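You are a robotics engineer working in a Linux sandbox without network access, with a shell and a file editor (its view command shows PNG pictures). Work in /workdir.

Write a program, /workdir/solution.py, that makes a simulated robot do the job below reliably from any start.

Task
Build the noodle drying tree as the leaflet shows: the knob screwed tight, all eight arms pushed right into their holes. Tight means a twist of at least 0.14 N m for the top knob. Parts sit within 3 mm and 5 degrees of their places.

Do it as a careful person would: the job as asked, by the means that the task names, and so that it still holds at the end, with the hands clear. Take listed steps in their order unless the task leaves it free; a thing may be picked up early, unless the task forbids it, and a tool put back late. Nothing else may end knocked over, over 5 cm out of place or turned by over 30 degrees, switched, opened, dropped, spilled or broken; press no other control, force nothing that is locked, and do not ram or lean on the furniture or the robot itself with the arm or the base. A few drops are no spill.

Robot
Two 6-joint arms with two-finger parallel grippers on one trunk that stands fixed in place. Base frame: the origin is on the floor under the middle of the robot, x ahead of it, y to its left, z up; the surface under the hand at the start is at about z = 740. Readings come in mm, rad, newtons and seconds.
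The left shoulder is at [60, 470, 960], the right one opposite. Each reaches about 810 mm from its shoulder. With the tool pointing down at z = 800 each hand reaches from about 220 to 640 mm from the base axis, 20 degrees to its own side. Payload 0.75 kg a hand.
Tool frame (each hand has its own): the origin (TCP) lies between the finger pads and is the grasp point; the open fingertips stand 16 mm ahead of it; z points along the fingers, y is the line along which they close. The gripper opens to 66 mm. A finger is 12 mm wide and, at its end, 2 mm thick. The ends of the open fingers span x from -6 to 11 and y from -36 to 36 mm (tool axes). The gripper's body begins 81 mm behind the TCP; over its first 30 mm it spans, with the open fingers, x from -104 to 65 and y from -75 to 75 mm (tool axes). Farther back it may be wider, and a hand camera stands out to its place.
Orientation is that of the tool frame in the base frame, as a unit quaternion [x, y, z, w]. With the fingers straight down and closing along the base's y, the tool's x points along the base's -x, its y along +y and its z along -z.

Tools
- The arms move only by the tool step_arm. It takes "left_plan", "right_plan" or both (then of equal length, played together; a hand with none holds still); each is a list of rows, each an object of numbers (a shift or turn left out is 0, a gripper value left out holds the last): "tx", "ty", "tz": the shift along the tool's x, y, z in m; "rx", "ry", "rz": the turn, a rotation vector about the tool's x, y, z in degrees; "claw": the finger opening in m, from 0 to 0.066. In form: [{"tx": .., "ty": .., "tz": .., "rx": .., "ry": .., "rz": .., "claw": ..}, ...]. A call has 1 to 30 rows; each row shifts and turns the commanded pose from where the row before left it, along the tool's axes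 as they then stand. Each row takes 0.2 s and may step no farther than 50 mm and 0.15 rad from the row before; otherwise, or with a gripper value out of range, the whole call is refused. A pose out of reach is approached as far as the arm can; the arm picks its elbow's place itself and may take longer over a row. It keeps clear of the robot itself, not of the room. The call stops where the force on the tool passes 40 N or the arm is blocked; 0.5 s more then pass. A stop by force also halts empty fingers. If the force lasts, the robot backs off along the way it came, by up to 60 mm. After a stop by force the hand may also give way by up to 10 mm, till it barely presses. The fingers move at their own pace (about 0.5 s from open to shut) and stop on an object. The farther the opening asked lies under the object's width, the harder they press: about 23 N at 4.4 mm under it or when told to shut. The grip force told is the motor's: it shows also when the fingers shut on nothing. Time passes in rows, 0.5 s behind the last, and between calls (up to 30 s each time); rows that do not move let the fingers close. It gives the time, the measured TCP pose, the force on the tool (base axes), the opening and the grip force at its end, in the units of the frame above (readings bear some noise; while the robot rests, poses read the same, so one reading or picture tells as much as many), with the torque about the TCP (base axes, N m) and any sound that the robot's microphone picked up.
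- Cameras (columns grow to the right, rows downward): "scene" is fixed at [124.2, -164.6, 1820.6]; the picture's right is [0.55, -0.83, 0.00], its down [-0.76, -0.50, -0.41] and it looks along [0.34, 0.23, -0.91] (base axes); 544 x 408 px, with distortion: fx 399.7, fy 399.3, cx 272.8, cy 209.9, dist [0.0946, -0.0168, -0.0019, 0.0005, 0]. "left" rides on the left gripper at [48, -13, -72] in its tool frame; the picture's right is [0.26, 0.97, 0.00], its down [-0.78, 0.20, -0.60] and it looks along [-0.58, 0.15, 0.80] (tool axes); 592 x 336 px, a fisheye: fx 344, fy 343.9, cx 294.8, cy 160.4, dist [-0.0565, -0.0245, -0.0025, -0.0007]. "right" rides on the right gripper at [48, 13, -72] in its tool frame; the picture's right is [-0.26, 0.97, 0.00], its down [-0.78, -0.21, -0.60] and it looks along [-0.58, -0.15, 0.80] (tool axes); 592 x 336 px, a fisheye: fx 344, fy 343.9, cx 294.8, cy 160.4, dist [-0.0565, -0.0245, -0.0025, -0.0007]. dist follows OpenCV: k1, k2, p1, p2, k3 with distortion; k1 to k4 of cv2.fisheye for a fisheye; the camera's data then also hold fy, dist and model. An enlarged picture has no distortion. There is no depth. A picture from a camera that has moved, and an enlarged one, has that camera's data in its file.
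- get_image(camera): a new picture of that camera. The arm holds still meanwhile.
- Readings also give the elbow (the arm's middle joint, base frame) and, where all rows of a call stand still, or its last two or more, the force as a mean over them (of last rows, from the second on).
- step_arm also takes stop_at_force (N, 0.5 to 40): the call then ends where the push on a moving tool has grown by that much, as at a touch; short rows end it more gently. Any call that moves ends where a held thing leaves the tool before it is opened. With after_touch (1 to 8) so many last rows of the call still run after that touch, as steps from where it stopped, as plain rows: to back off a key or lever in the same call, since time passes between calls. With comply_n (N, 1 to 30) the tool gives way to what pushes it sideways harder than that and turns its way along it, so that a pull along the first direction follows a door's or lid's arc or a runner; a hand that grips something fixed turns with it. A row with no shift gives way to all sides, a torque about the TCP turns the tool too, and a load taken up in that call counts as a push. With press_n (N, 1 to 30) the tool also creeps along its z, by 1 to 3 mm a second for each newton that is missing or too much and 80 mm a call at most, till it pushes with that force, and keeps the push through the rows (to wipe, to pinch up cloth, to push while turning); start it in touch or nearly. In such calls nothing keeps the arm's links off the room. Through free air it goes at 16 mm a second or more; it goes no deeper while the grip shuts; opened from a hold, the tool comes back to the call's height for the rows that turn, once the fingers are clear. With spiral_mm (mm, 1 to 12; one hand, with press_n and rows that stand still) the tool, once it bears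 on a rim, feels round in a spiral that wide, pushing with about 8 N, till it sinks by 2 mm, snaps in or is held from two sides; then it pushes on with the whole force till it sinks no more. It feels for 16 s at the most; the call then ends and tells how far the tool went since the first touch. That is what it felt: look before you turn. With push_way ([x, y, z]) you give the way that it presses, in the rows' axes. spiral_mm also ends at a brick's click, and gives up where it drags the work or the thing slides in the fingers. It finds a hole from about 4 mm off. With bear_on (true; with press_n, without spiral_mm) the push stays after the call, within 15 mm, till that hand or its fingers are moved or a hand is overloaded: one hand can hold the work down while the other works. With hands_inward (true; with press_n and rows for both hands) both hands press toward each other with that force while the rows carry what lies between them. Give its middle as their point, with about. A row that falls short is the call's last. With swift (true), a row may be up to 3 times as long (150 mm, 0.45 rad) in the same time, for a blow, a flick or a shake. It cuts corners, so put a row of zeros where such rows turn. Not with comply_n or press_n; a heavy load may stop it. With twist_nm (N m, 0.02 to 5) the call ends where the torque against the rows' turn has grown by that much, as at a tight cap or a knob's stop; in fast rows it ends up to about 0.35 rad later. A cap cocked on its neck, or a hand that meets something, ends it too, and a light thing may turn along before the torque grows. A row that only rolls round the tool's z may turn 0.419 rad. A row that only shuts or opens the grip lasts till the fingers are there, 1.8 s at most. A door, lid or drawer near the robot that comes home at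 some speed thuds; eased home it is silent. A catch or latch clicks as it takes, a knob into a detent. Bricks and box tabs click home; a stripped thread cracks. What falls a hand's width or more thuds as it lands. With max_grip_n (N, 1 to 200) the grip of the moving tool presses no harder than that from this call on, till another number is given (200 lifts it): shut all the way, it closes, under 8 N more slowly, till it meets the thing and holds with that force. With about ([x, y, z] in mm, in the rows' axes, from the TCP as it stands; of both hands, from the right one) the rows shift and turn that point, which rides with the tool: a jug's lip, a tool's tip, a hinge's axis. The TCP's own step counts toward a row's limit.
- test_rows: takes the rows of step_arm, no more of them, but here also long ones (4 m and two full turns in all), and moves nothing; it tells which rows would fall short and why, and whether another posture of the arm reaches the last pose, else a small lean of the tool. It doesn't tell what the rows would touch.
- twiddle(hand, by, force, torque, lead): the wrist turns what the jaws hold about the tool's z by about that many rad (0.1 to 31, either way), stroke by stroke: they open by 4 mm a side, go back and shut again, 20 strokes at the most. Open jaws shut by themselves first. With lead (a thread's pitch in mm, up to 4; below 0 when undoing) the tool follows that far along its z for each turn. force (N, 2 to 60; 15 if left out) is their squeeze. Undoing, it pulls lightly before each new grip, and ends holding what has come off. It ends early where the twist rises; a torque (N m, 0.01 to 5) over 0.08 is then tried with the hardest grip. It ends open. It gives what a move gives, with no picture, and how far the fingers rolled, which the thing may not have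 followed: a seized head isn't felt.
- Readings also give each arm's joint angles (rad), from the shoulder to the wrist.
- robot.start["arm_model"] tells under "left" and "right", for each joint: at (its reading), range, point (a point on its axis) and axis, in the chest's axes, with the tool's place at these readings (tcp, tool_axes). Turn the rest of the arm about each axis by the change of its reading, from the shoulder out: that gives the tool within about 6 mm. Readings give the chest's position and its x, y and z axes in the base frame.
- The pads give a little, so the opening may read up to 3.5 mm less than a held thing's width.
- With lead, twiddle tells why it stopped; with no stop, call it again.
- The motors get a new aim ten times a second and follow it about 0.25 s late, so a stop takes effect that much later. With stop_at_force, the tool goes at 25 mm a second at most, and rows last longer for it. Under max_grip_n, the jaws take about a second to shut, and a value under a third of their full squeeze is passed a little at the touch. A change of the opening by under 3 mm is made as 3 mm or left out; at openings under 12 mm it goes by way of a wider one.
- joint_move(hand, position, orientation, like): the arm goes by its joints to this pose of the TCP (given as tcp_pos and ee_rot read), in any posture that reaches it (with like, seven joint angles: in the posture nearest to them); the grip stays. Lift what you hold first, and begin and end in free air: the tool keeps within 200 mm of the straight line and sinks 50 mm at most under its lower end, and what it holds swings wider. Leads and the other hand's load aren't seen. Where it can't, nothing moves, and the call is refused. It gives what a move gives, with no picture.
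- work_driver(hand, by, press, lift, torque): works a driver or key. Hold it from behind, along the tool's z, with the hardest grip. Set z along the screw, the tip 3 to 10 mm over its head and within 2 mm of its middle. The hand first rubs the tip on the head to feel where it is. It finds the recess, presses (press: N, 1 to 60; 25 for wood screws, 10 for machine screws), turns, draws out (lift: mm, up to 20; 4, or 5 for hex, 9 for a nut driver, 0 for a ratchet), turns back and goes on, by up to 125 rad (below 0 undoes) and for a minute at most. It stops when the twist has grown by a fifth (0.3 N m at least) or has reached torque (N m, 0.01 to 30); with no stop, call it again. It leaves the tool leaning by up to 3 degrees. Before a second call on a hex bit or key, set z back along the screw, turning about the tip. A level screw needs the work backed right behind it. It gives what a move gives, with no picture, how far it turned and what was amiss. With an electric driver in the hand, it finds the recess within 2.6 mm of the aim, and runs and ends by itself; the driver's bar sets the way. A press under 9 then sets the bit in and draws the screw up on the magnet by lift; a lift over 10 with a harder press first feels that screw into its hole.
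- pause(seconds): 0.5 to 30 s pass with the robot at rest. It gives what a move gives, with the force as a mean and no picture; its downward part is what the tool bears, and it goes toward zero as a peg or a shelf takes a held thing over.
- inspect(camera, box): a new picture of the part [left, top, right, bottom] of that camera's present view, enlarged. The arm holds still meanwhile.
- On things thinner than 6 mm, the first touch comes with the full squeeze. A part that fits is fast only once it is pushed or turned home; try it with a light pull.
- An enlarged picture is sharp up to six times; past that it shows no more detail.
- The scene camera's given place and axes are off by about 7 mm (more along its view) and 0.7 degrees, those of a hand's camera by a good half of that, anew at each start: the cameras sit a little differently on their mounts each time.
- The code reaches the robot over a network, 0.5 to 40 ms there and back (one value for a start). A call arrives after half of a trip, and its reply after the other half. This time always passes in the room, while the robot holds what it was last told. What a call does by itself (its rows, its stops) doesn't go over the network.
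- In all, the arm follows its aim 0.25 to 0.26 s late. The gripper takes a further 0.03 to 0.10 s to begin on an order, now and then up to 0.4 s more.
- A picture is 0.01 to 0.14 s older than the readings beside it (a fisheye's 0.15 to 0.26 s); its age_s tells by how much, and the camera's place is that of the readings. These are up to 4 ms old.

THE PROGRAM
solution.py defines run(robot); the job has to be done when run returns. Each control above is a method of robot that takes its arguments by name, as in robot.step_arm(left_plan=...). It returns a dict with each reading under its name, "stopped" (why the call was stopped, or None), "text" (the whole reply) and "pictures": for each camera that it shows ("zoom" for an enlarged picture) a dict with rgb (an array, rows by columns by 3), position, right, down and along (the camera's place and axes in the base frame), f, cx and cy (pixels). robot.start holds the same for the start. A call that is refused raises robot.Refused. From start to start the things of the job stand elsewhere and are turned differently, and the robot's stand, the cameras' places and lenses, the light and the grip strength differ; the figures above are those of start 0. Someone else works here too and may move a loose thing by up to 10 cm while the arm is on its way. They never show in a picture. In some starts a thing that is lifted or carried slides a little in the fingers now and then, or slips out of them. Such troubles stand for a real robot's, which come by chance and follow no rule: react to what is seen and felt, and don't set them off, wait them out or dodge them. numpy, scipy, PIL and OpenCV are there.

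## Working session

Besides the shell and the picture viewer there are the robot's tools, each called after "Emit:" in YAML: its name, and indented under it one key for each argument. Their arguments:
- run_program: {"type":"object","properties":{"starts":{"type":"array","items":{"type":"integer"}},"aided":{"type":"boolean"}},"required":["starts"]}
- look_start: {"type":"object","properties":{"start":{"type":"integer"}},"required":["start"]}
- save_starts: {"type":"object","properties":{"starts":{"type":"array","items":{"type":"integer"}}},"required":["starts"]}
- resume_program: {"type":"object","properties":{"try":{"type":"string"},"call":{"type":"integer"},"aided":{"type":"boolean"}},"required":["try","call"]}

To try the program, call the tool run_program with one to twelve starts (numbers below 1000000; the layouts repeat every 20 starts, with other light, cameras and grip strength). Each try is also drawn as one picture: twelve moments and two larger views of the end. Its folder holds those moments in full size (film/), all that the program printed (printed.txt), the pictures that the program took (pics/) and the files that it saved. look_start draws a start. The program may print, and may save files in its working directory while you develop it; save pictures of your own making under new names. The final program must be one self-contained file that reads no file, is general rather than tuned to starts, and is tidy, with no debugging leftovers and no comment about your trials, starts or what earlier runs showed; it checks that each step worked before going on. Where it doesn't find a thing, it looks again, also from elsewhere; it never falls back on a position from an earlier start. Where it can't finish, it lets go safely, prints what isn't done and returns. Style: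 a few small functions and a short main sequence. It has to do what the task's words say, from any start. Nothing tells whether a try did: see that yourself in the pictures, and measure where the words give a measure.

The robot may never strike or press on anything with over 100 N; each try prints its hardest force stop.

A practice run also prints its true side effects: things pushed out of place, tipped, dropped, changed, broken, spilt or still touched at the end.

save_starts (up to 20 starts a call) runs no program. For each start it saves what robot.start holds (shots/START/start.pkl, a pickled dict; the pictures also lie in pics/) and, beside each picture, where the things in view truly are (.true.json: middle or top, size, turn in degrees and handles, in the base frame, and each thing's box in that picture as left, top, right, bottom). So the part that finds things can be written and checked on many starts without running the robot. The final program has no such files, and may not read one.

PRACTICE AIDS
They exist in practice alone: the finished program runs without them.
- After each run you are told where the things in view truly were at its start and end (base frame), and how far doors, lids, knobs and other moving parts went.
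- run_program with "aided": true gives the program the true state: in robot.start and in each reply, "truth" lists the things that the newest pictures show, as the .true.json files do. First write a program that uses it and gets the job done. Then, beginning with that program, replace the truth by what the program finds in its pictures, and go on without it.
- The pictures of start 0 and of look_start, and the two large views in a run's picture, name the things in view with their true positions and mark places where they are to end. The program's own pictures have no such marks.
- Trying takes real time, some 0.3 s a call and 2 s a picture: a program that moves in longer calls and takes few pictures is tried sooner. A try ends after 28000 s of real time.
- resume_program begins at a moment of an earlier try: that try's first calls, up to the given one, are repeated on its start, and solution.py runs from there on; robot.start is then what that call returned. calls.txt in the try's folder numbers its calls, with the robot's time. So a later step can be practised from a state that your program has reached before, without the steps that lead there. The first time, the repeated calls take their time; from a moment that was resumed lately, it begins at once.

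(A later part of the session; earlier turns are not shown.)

View /tmp/a.png

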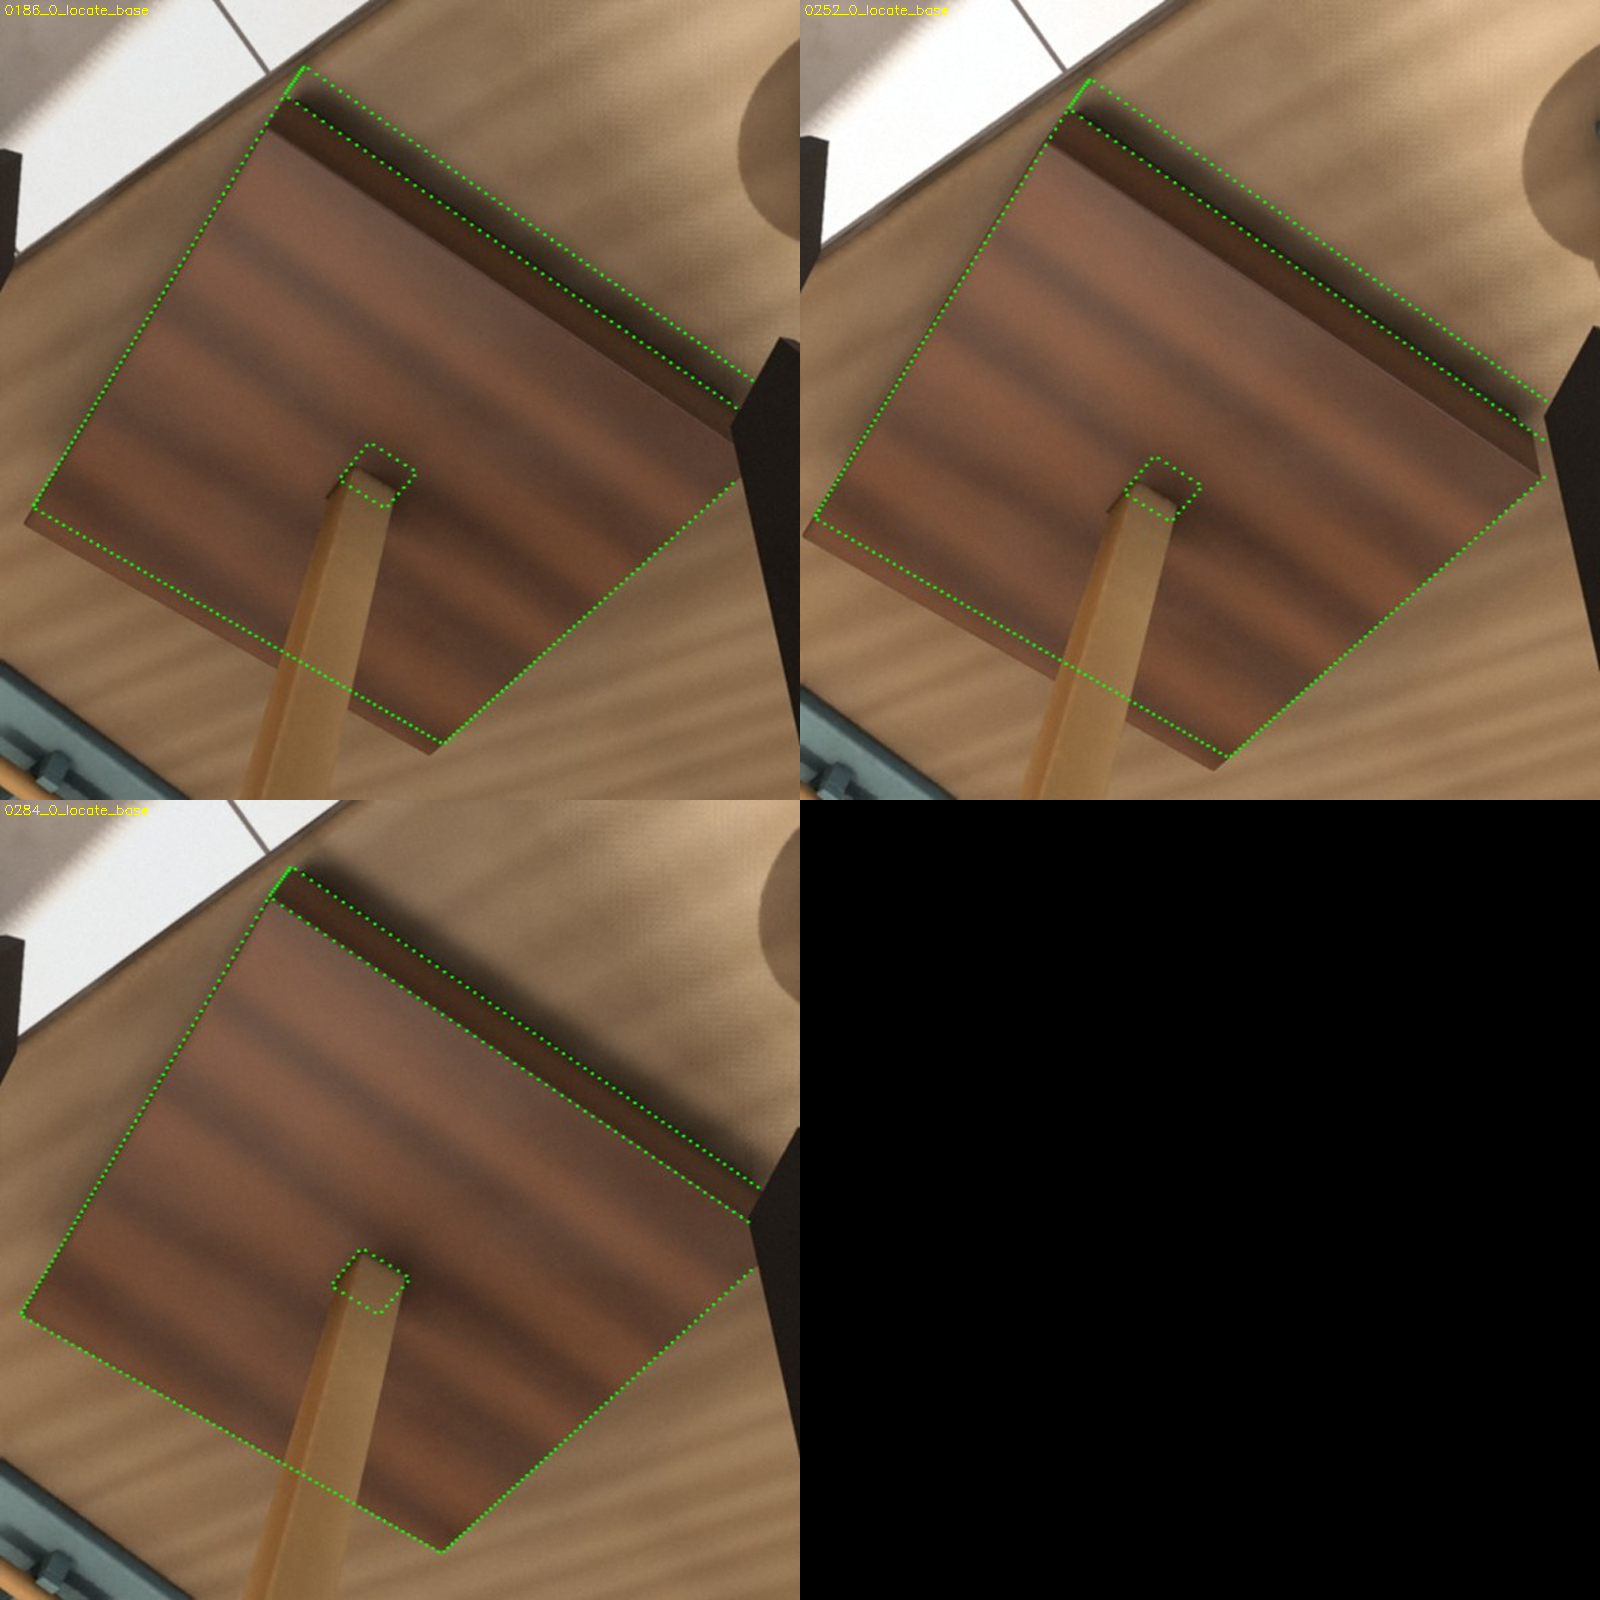

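```bash
cd /workdir; wc -l src/*; cat src/10_geometry* src/20_parts* src/30_vision*
```

```text
  246 src/10_geometry.py
  111 src/20_parts.py
  191 src/30_vision.py
  210 src/40_arm.py
  244 src/50_workshop.py
  219 src/55_search.py
   78 src/57_survey.py
  303 src/60_handle.py
  485 src/70_build.py
 2087 total
"""Builds the noodle drying tree with two arms.

The parts are found by fitting their outlines to the edges in the pictures. The arms
are calibrated on the same outlines. One hand then places each part while the other
hand's camera watches. Units: mm, rad and N, unless a name says degrees.
"""
import heapq
import itertools
from contextlib import contextmanager, suppress
from copy import copy
from functools import cache, cached_property

import cv2
import numpy as np
from scipy.spatial import ConvexHull
from scipy.spatial.transform import Rotation

TABLE = 740.0
UP = np.array([0.0, 0.0, 1.0])
DEG = np.pi / 180


class Trouble(Exception):
    """A step did not work out."""


class Unseen(Trouble):
    """The pictures do not show a thing where it should be."""


class Hopeless(Exception):
    """Something cannot be done, however often it is tried."""


# ---------------------------------------------------------------- poses

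def turn(v):
    return cv2.Rodrigues(np.asarray(v, float))[0]


def turn_of(R):
    return Rotation.from_matrix(R).as_rotvec()


def yawed(angle):
    return turn([0, 0, angle])


def pose(p=(0, 0, 0), R=None):
    T = np.eye(4)
    T[:3, 3] = p
    if R is not None:
        T[:3, :3] = R
    return T


def twist(x):
    return pose(x[:3], turn(x[3:6]))


def nudged(T, x):
    """T shifted by x[:3] and turned about its origin by x[3:], in base axes."""
    return pose(T[:3, 3] + x[:3], turn(x[3:6]) @ T[:3, :3])


def slid(T, x):
    """T shifted by x[:2] in the level and turned about the vertical by x[2]."""
    return nudged(T, [x[0], x[1], 0, 0, 0, x[2]])


def lifted(T, height):
    return pose(height * UP) @ T


def gap_to(A, B):
    return np.r_[B[:3, 3] - A[:3, 3], turn_of(B[:3, :3] @ A[:3, :3].T)]


def inv(T):
    return pose(-T[:3, :3].T @ T[:3, 3], T[:3, :3].T)


def apply(T, points):
    return np.asarray(points, float) @ T[:3, :3].T + T[:3, 3]


def norm(v):
    return np.linalg.norm(v, axis=-1)


def unit(v):
    return v / np.linalg.norm(v, axis=-1, keepdims=True)


def bearing(v):
    return np.arctan2(v[1], v[0])


def wrap(angle, period=2 * np.pi):
    return (angle + period / 2) % period - period / 2


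def pointing(azimuth, lean):
    """Tool axes with level jaws: fingers down, then raised by lean toward azimuth."""
    return yawed(azimuth) @ turn([0, np.pi - lean, 0])


def around(point, radius):
    return point + radius * np.r_[np.eye(3), -np.eye(3)]


def backed(T, distance):
    return T @ pose([0, 0, -distance])


def level_span(a, b):
    return norm((a - b)[..., :2])


def aligning(a, b):
    """The least turn that takes direction a to direction b."""
    axis = np.cross(a, b)
    return turn(axis / (norm(axis) + 1e-12) * np.arctan2(norm(axis), a @ b))


# ---------------------------------------------------------------- shapes

class Solid:
    """A convex body, as bounding planes and as points on its surface."""

    def __init__(self, corners):
        self.corners = np.array(corners, float)
        self.hull = ConvexHull(self.corners)
        self.planes = np.unique(self.hull.equations.round(4), axis=0)
        self.middle = self.corners.mean(0)
        self.radius = norm(self.corners - self.middle).max()

    @cached_property
    def skin(self):
        points, step = [], max(5.0, self.radius / 12)
        for a, b, c in self.corners[self.hull.simplices]:
            n = int(max(norm(a - b), norm(b - c), norm(c - a)) / step) + 1
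            points += [a + (b - a) * i / n + (c - a) * j / n for i in range(n + 1) for j in range(n + 1 - i)]
        points = np.vstack([self.corners, points])
        return points[np.unique(np.round(points / step), axis=0, return_index=True)[1]]

    def heights(self, points):
        return points @ self.planes[:, :3].T + self.planes[:, 3]

    def hides(self, eye, points):
        ways, middle = unit(points - eye), self.middle - eye
        if not len(points) or middle @ middle - np.max(ways @ middle, initial=0) ** 2 > self.radius ** 2:
            return np.zeros(len(points), bool)
        a, b = self.heights(points) + 0.1, self.heights(eye) + 0.1
        cut = a / (a - b + 1e-12)
        enters = np.where(a > 0, np.where(b > 0, 2, cut), 0).max(1)
        return enters < np.where((a <= 0) & (b > 0), cut, 1).min(1)


class Shape:
    """Straight edges, rings and round walls that show in pictures, and solids that hide them."""

    def __init__(self, lines=(), rings=(), walls=(), solids=()):
        self.lines, self.rings, self.walls, self.solids = list(lines), list(rings), list(walls), list(solids)

    def __add__(self, other):
        return Shape(self.lines + other.lines, self.rings + other.rings,
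                     self.walls + other.walls, self.solids + other.solids)

    def bulk(self):
        return Shape(solids=self.solids)

    @cached_property
    def corners(self):
        return np.vstack([solid.corners for solid in self.solids])

    @cached_property
    def skin(self):
        return np.vstack([solid.skin for solid in self.solids])

    def outline(self, eye, step):
        """Points on the edges as seen from eye, and the edges' directions there."""
        lines, limbs = list(self.lines), []
        for z0, r0, z1, r1 in self.walls:
            cosine = (r0 - (r0 - r1) / (z1 - z0) * (eye[2] - z0)) / (norm(eye[:2]) + 1e-9)
            limb = np.arccos(np.clip(cosine, -1, 1))
            if limbs and limbs[-1][0] == (z0, r0) and abs(limb - limbs[-1][1]) > 0.01:
                arc = np.linspace(limbs[-1][1], limb, int(abs(limb - limbs[-1][1]) * 8) + 2)
                spans = [[(a, z0, r0), (b, z0, r0)] for a, b in zip(arc, arc[1:])]
            else:
                spans = []
            spans += [[(limb, z0, r0), (limb, z1, r1)]] * int(abs(cosine) < 1)
            lines += [[yawed(bearing(eye) + side * a) @ [r, 0, z] for a, z, r in span] for span in spans for side in (1, -1)]
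            limbs.append(((z1, r1), limb))
        points, ways = [np.zeros((0, 3))], [np.zeros((0, 3))]
        for a, b in np.reshape(np.array(lines, float), (-1, 2, 3)):
            n = int(np.clip(norm(b - a) / step, 1, 250))
            points.append(a + (b - a) * (np.arange(n)[:, None] + 0.5) / n)
            ways.append(np.tile(unit(b - a), (n, 1)))
        for T, r in self.rings:
            a = np.linspace(0, 2 * np.pi, int(np.clip(2 * np.pi * r / step, 10, 250)), endpoint=False)
            points.append(apply(T, np.c_[r * np.cos(a), r * np.sin(a), 0 * a]))
            ways.append(np.c_[-np.sin(a), np.cos(a), 0 * a] @ T[:3, :3].T)
        return np.vstack(points), np.vstack(ways)

    def distance(self, points):
        """How near the points come to the solids; below zero inside, never overrated."""
        least = 40.0
        for solid in self.solids:
            away = points - solid.middle
            near = points[np.einsum('ij,ij->i', away, away) < (solid.radius + max(least, 0)) ** 2]
            if len(near):
                least = min(least, solid.heights(near).max(1).min())
        return least


def box(xs, ys, zs):
    return Shape(solids=[Solid(list(itertools.product(xs, ys, zs)))])


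def frame(width, depth, z):
    corners = np.array([[1, 1, 1], [-1, 1, 1], [-1, -1, 1], [1, -1, 1]]) * [width / 2, depth / 2, z]
    return Shape([(corners[i - 1], corners[i]) for i in range(4)])


def block(width, depth, z0, z1):
    low, high = frame(width, depth, z0), frame(width, depth, z1)
    uprights = Shape([(a[0], b[0]) for a, b in zip(low.lines, high.lines)])
    return low + high + uprights + box((-width / 2, width / 2), (-depth / 2, depth / 2), (z0, z1))


def rings(*levels):
    return Shape(rings=[(pose([0, 0, z]), r) for z, r in levels])


def turned(*profile):
    """A round body from its (z, radius) profile, without rims."""
    a = np.linspace(0, 2 * np.pi, 32, endpoint=False)
    corners = np.vstack([np.c_[r * np.cos(a), r * np.sin(a), z + 0 * a] for z, r in profile])
    return Shape(walls=[p + q for p, q in zip(profile, profile[1:])], solids=[Solid(corners)])


def drum(height, radius):
    profile = (-height / 2, radius), (height / 2, radius)
    return turned(*profile) + rings(*profile)


# ---------------------------------------------------------------- the parts and the hand

def hole_pose(angle):
    """A side hole's mouth in its hub's frame, z pointing out."""
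    return pose(R=yawed(angle)) @ pose([30, 0, 0], turn([0, np.pi / 2, 0]))


def hub(first_hole):
    holes = [(backed(hole_pose(first_hole + k * np.pi / 2), 0.05), 5.7) for k in range(4)]
    return drum(24, 30) + frame(14.4, 14.4, 12) + frame(14.4, 14.4, -12) + Shape(rings=holes)


def sleeve(height):
    return drum(height, 16) + rings((height / 2, 11), (-height / 2, 11))


FIRST_HOLE = {'dark hub': 0.0, 'red hub': np.pi / 4}
KNOB_PROFILE = (-14.5, 9.8), (-3.5, 15.0), (7.5, 15.0), (14.5, 9.0)
SHAPES = {
    'parts board': block(260, 290, -4, 4),
    'dowel board': block(200, 290, -4, 4),
    'base': block(150, 150, -8, 16) + block(146, 146, -16, -8).bulk() + frame(15.8, 15.8, 16),
    'post': block(13.75, 13.75, -114.5, 98.5) + turned((98.5, 2.8), (114, 2.8)),
    'long sleeve': sleeve(100),
    'dark hub': hub(FIRST_HOLE['dark hub']),
    'short sleeve': sleeve(40),
    'red hub': hub(FIRST_HOLE['red hub']),
    'washer': drum(9, 20) + rings((4.5, 3.3), (-4.5, 3.3)),
    'knob': turned(*KNOB_PROFILE) + rings(*KNOB_PROFILE, (-14.5, 3.3)),
    'dowel': turned((-70, 3.2), (-67.7, 4.5), (67.7, 4.5), (70, 3.2)) + rings((-70, 3.2), (70, 3.2)),
}
DOWEL_END = turned((60, 4.5), (67.7, 4.5), (70, 3.2)) + rings((70, 3.2))
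# The post's two cradles and the dowels' two rails stand on their boards.
SHAPES['parts board'] += box((-70, -60), (103, 127), (4, 18)) + box((60, 70), (103, 127), (4, 18))
SHAPES['dowel board'] += box((-49, -41), (-133, 133), (4, 19)) + box((41, 49), (-133, 133), (4, 19))


def half_length(kind):
    return -SHAPES[kind].corners[:, 2].min()


def finger(side):
    """One finger, y counted from its pad."""
    levels = (16, -1, 10, 2), (-36, -24, 29, 22), (-50, -32, 33, 25), (-58, -28, 28, 25), (-75, -23, 23, 25)
    return Shape(solids=[Solid([(x, side * y, z) for z, x0, x1, thick in levels for x in (x0, x1) for y in (0, thick)])])


def finger_edges(side):
    edges = [(-1.5, 0, 14.8), (-20.5, 5.3, -39.2)], [(-1.5, 0, 14.8), (9.5, 0, 14.8)], [(9.5, 2, 14.8), (15.6, 15.9, -16.9)]
    return Shape([np.array(edge) * [1, side, 1] for edge in edges])


FINGERTIP = np.array([10.5, 0, 15.5])
FINGERS = {side: finger(side) for side in (1, -1)}
FINGER_EDGES = {side: finger_edges(side) for side in (1, -1)}
PALM = {side: box((-27, 27), (-76, 76), (-106, -73)) + box((-38, 30), (-32, 32), (-230, -100))
        + box((-104, -42), (-24, 24), (-135, -86)) + box((42, 66), lens_housing, (-88, -66))
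        for side, lens_housing in (('left', (-27, -3)), ('right', (3, 27)))}
FOREARM_SHAPE = box((-320, 25), (-35, 35), (-30, 30))


class Thing:
    """A part or board. T is its pose in the base frame, z along its axis; it rides on its carrier.

    One that is not sure has been seen from afar only; one that has entered is started in its seat.
    """

    def __init__(self, kind, T, sure=True):
        self.kind, self.shape, self.carrier, self.place = kind, SHAPES[kind], None, T
        self.sure, self.entered, self.attempts, self.taken_from = sure, False, 0, None

    @property
    def corners(self):
        return apply(self.T, self.shape.corners)

    @property
    def T(self):
        return self.carrier.T @ self.place if self.carrier else self.place

    @T.setter
    def T(self, T):
        place = inv(self.carrier.T) @ T if self.carrier else T
        self.place = pose(place[:3, 3], turn(turn_of(place[:3, :3])))

    @property
    def at(self):
        return self.T[:3, 3]

    @property
    def axis(self):
        return self.T[:3, 2]

    @property
    def pivot(self):
        """The point in its own frame that it tips about: a seated part's foot, else the middle."""
        return pose([0, 0, -half_length(self.kind) * isinstance(self.carrier, Thing)])

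    def ride_on(self, carrier):
        T = self.T
        self.carrier = carrier
        self.T = T

    def level_out(self, within=np.pi):
        """Take the axis to be upright or level, if it is that nearly so."""
        exact = unit(self.axis * (UP if abs(self.axis[2]) > 0.7 else 1 - UP))
        if exact @ self.axis > np.cos(within):
            self.T = pose(self.at, aligning(self.axis, exact) @ self.T[:3, :3])

    def rides_on(self, carrier):
        return self.carrier is carrier or (isinstance(self.carrier, Thing) and self.carrier.rides_on(carrier))

# ---------------------------------------------------------------- pictures

RED, GREEN, BLUE = range(3)
LAB_WEIGHTS = np.float32([1, 1.5, 1.5])
# Bevels and glare shift whole edges, so an outline is placed no better than this, however many points it has.
EDGE_BIAS = 0.1
# The share of an outline that has to find an edge, where a thing is expected.
SEEN = 0.25


class Lens:
    def __init__(self, picture):
        self.size = np.array(picture['rgb'].shape[1::-1])
        self.f = np.array([picture['f'], picture.get('fy', picture['f'])])
        self.c = np.array([picture['cx'], picture['cy']])
        self.model, self.dist = picture.get('model'), picture.get('dist')
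        axes = np.column_stack([picture['right'], picture['down'], picture['along']])
        self.told = pose(picture['position'], Rotation.from_matrix(axes).as_matrix())

    def pixels(self, points):
        """Where points given in the camera's frame show."""
        x = points[..., :2] / np.maximum(points[..., 2:], 1e-3)
        r2, k = np.sum(x * x, -1, keepdims=True) + 1e-12, self.dist
        if self.model == 'fisheye':
            t = np.minimum(np.arctan(np.sqrt(r2)), 1.25)
            x = x * t * np.polyval([k[3], k[2], k[1], k[0], 1], t * t) / np.sqrt(r2)
        return x * self.f + self.c

    def shows(self, pixels, margin=3):
        return np.all((pixels > margin) & (pixels < self.size - 1 - margin), -1)

    def window(self, points):
        """The box to enlarge for a look at points given in the camera's frame."""
        pixels = self.pixels(points)
        low, high = pixels.min(0), pixels.max(0)
        half = max((high - low).max() / 2, self.size[0] / 12)
        middle = np.clip((low + high) / 2, 12, self.size - 12)
        return [int(v) for v in np.r_[np.maximum(middle - half, 0), np.minimum(middle + half, self.size)]]


class View(Lens):
    """A picture; T is the best guess of its camera's pose, screens are the robot's parts in it."""

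    def __init__(self, picture, T=None, screens=()):
        super().__init__(picture)
        self.picture, self.screens = picture, list(screens)
        self.T = self.told if T is None else T

    @cached_property
    def lab(self):
        lab = cv2.cvtColor(self.picture['rgb'].astype(np.float32) / 255, cv2.COLOR_RGB2Lab)
        return cv2.GaussianBlur(lab * LAB_WEIGHTS, (0, 0), 0.8)

    def shrunk(self, factor, hidden=()):
        """A coarser copy, with the shapes at the hidden poses (base frame) as further screens."""
        size = np.round(self.size / (factor if factor > 1.2 else 1)).astype(int)
        f, c = self.f * size / self.size, (self.c + 0.5) * size / self.size - 0.5
        rgb = cv2.resize(self.picture['rgb'], size, interpolation=cv2.INTER_AREA)
        return View(dict(self.picture, rgb=rgb, f=f[0], fy=f[1], cx=c[0], cy=c[1]), self.T,
                    self.screens + [(shape, inv(self.T) @ T) for shape, T in hidden])

    def pixels_of(self, points):
        return self.pixels(apply(inv(self.T), points))

    @cached_property
    def clear(self):
        """1 where no screen blocks the view, else 0."""
        clear = np.pad(np.ones(self.size[::-1] - 4, np.float32), 2)
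        for shape, M in self.screens:
            for solid in shape.solids:
                points = apply(M, solid.skin)
                pixels = self.pixels(points[points[:, 2] > 15])
                if len(pixels):
                    cv2.fillConvexPoly(clear, cv2.convexHull(np.int32(pixels)), 0)
        return clear

    def outline(self, shape, M, others=(), step=4.0):
        """The visible edge points of a shape at M (camera frame), their pixels and normals."""
        eye = inv(M)[:3, 3]
        points, ways = shape.outline(eye, step * max(norm(eye), 70) / self.f[0])
        seen = apply(M, points)
        keep = (seen[:, 2] > 15) & self.shows(self.pixels(seen))
        for other, N in [(shape, M), *others, *(self.screens if shape.solids else ())]:
            if other.solids and keep.any():
                N = inv(N)
                for solid in other.solids:
                    keep[keep] = ~solid.hides(N[:3, 3], apply(N, seen[keep]))
        pixels = self.pixels(seen[keep])
        along = unit(self.pixels(seen[keep] + 0.1 * ways[keep] @ M[:3, :3].T) - pixels + 1e-9)
        return points[keep], pixels, along[:, ::-1] * [1, -1]

    def edges_near(self, pixels, normals, reach):
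        """The four strongest edges across each outline point: their offsets and how sure they are."""
        steps = np.arange(-np.ceil(reach) - 2, np.ceil(reach) + 3)
        line = pixels[:, None] + normals[:, None] * steps[:, None]
        along = normals[:, None, ::-1] * [1, -1]
        profile = sum(cv2.remap(self.lab, np.float32(line + side * along), None, cv2.INTER_LINEAR,
                                borderMode=cv2.BORDER_REPLICATE) for side in (-1.5, 0, 1.5)) / 3
        slope = norm(profile[:, 2:] - profile[:, :-2]) / 2
        a, b, c = slope[:, :-2], slope[:, 1:-1], slope[:, 2:]
        peaks = np.where((b >= a) & (b > c), b, 0)
        offsets = steps[2:-2] + np.clip(0.5 * (a - c) / np.minimum(a - 2 * b + c, -1e-6), -0.5, 0.5)
        best = np.argsort(-peaks, 1)[:, :4]
        peaks = np.take_along_axis(peaks, best, 1)
        sure = peaks ** 2 / (peaks ** 2 + 1.2 ** 2) * np.sqrt(peaks / (peaks[:, :1] + 1e-6))
        return np.take_along_axis(offsets, best, 1), sure


class Plan:
    """Views laid flat on the level z and averaged: the colours, and the edges by their direction."""

    def __init__(self, views, low, high, z, grain, hidden=()):
        x, y = np.meshgrid(np.arange(low[0], high[0], grain), np.arange(low[1], high[1], grain))
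        self.grain, self.points = grain, np.stack([x, y, z + 0 * x], -1)
        self.colours, self.edges, self.cover = 0, 0, 0
        for view in views:
            view = view.shrunk(grain * view.f[0] / norm(self.points.mean((0, 1)) - view.T[:3, 3]), hidden)
            seen = apply(inv(view.T), self.points)
            pixels = np.float32(view.pixels(seen))
            lab = cv2.remap(view.lab, pixels, None, cv2.INTER_LINEAR)
            clear = cv2.erode(cv2.remap(view.clear, pixels, None, cv2.INTER_NEAREST), None) * (seen[..., 2] > 0.5 * norm(seen))
            weight = np.float32(clear * (view.T[2, 3] - z) ** 2 / norm(seen) ** 3 * 400)
            gx, gy = (cv2.Sobel(lab, cv2.CV_32F, *d) / 8 for d in ((1, 0), (0, 1)))
            xx, xy, yy = ((a * b).sum(2) for a, b in ((gx, gx), (gx, gy), (gy, gy)))
            sure, angle = weight * (xx + yy) / (xx + yy + 6), 0.5 * np.arctan2(2 * xy, xx - yy)
            self.edges += np.array([sure * np.cos(angle - np.float32(k * np.pi / 12)) ** 12 for k in range(12)])
            self.colours += lab * weight[..., None]
            self.cover += weight
        self.colours /= self.cover[..., None] + 1e-6
        self.edges = np.array([cv2.GaussianBlur(edges / (self.cover + 0.1), (0, 0), 0.8) for edges in self.edges])

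    def tint(self, more, less):
        """How much more there is of one colour channel than of another."""
        rgb = cv2.cvtColor(self.colours / LAB_WEIGHTS, cv2.COLOR_Lab2RGB) + 0.02
        return np.log(rgb[..., more] / rgb[..., less]).clip(max=1)

    def rises(self, values):
        """For 24 directions: how surely the values rise that way."""
        gx, gy = (cv2.Sobel(values, cv2.CV_32F, *d) / 8 for d in ((1, 0), (0, 1)))
        scale = cv2.erode(np.float32(self.cover > 0.05), None) / np.sqrt(gx ** 2 + gy ** 2 + 0.03 ** 2)
        return np.array([scale * (gx * np.cos(a) + gy * np.sin(a)) for a in np.arange(24) * np.pi / 12])

    def scores(self, edges, points, ways):
        """For each place, how well the edges bear out an outline that is set down there."""
        steps = np.round(points[:, :2] / self.grain).astype(int)
        kinds = np.round(bearing(ways.T) / np.pi * 12 + 6).astype(int) % len(edges)
        rim, (rows, columns) = np.abs(steps).max(), self.cover.shape
        edges = np.pad(edges, [(0, 0), (rim, rim), (rim, rim)])
        return sum(edges[k, v:v + rows, u:u + columns] for k, (u, v) in zip(kinds, steps + rim)) / len(points)


def fit(pairs, model, spread, reaches, x=None):
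    """Fit parameters x, each known beforehand to its spread, so that outlines lie on edges.

    pairs holds (view, shape), and model(x) gives each shape's pose in its view's frame.
    Returns x and, for each pair, the share of its outline that found an edge and the outline's length.
    """
    spread = np.asarray(spread, float)
    x = np.zeros(len(spread)) if x is None else np.array(x, float)
    found, count = np.zeros(len(pairs)), np.zeros(len(pairs))
    for reach in reaches:
        poses, seen = model(x), []
        for i, (view, shape) in enumerate(pairs):
            others = [(s, N) for k, ((v, s), N) in enumerate(zip(pairs, poses)) if v is view and k != i and shape.solids]
            points, pixels, normals = view.outline(shape, poses[i], others)
            if len(points):
                seen.append((i, points, pixels, normals, *view.edges_near(pixels, normals, reach)))
        if not seen:
            break
        offsets, sure = (np.vstack([s[k] for s in seen]) for k in (4, 5))
        slopes = []
        for step in np.diag(spread) * 1e-4:
            moved = model(x + step) if step.max() > 1e-9 else poses
            slopes.append(np.concatenate([
                np.zeros(len(points)) if np.array_equal(moved[i], poses[i])
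                else np.sum((pairs[i][0].pixels(apply(moved[i], points)) - pixels) * normals, 1) * 1e4
                for i, points, pixels, normals, _, _ in seen]))
        J, start = np.transpose(slopes), x
        owner = np.concatenate([np.full(len(s[1]), s[0]) for s in seen])
        count = np.bincount(owner, minlength=len(pairs))
        bias = (count * [(EDGE_BIAS * view.f[0] / max(norm(M[:3, 3]), 70)) ** 2 for (view, _), M in zip(pairs, poses)])[owner, None]
        for width in reach * np.array([0.6, 0.5, 0.4, 0.35, 0.3, 0.3]):
            miss = offsets - (J @ ((x - start) / spread))[:, None]
            likely = sure * np.exp(-0.5 * (miss / width) ** 2)
            weight = likely / (likely.sum(1, keepdims=True) + 0.15) / (2 * width ** 2 + bias)
            x = x + spread * np.linalg.solve((J.T * weight.sum(1)) @ J + np.eye(len(x)),
                                             J.T @ (weight * miss).sum(1) - x / spread)
        found = np.bincount(owner, likely.max(1), len(pairs)) / np.maximum(count, 1)
    return x, found, count
```

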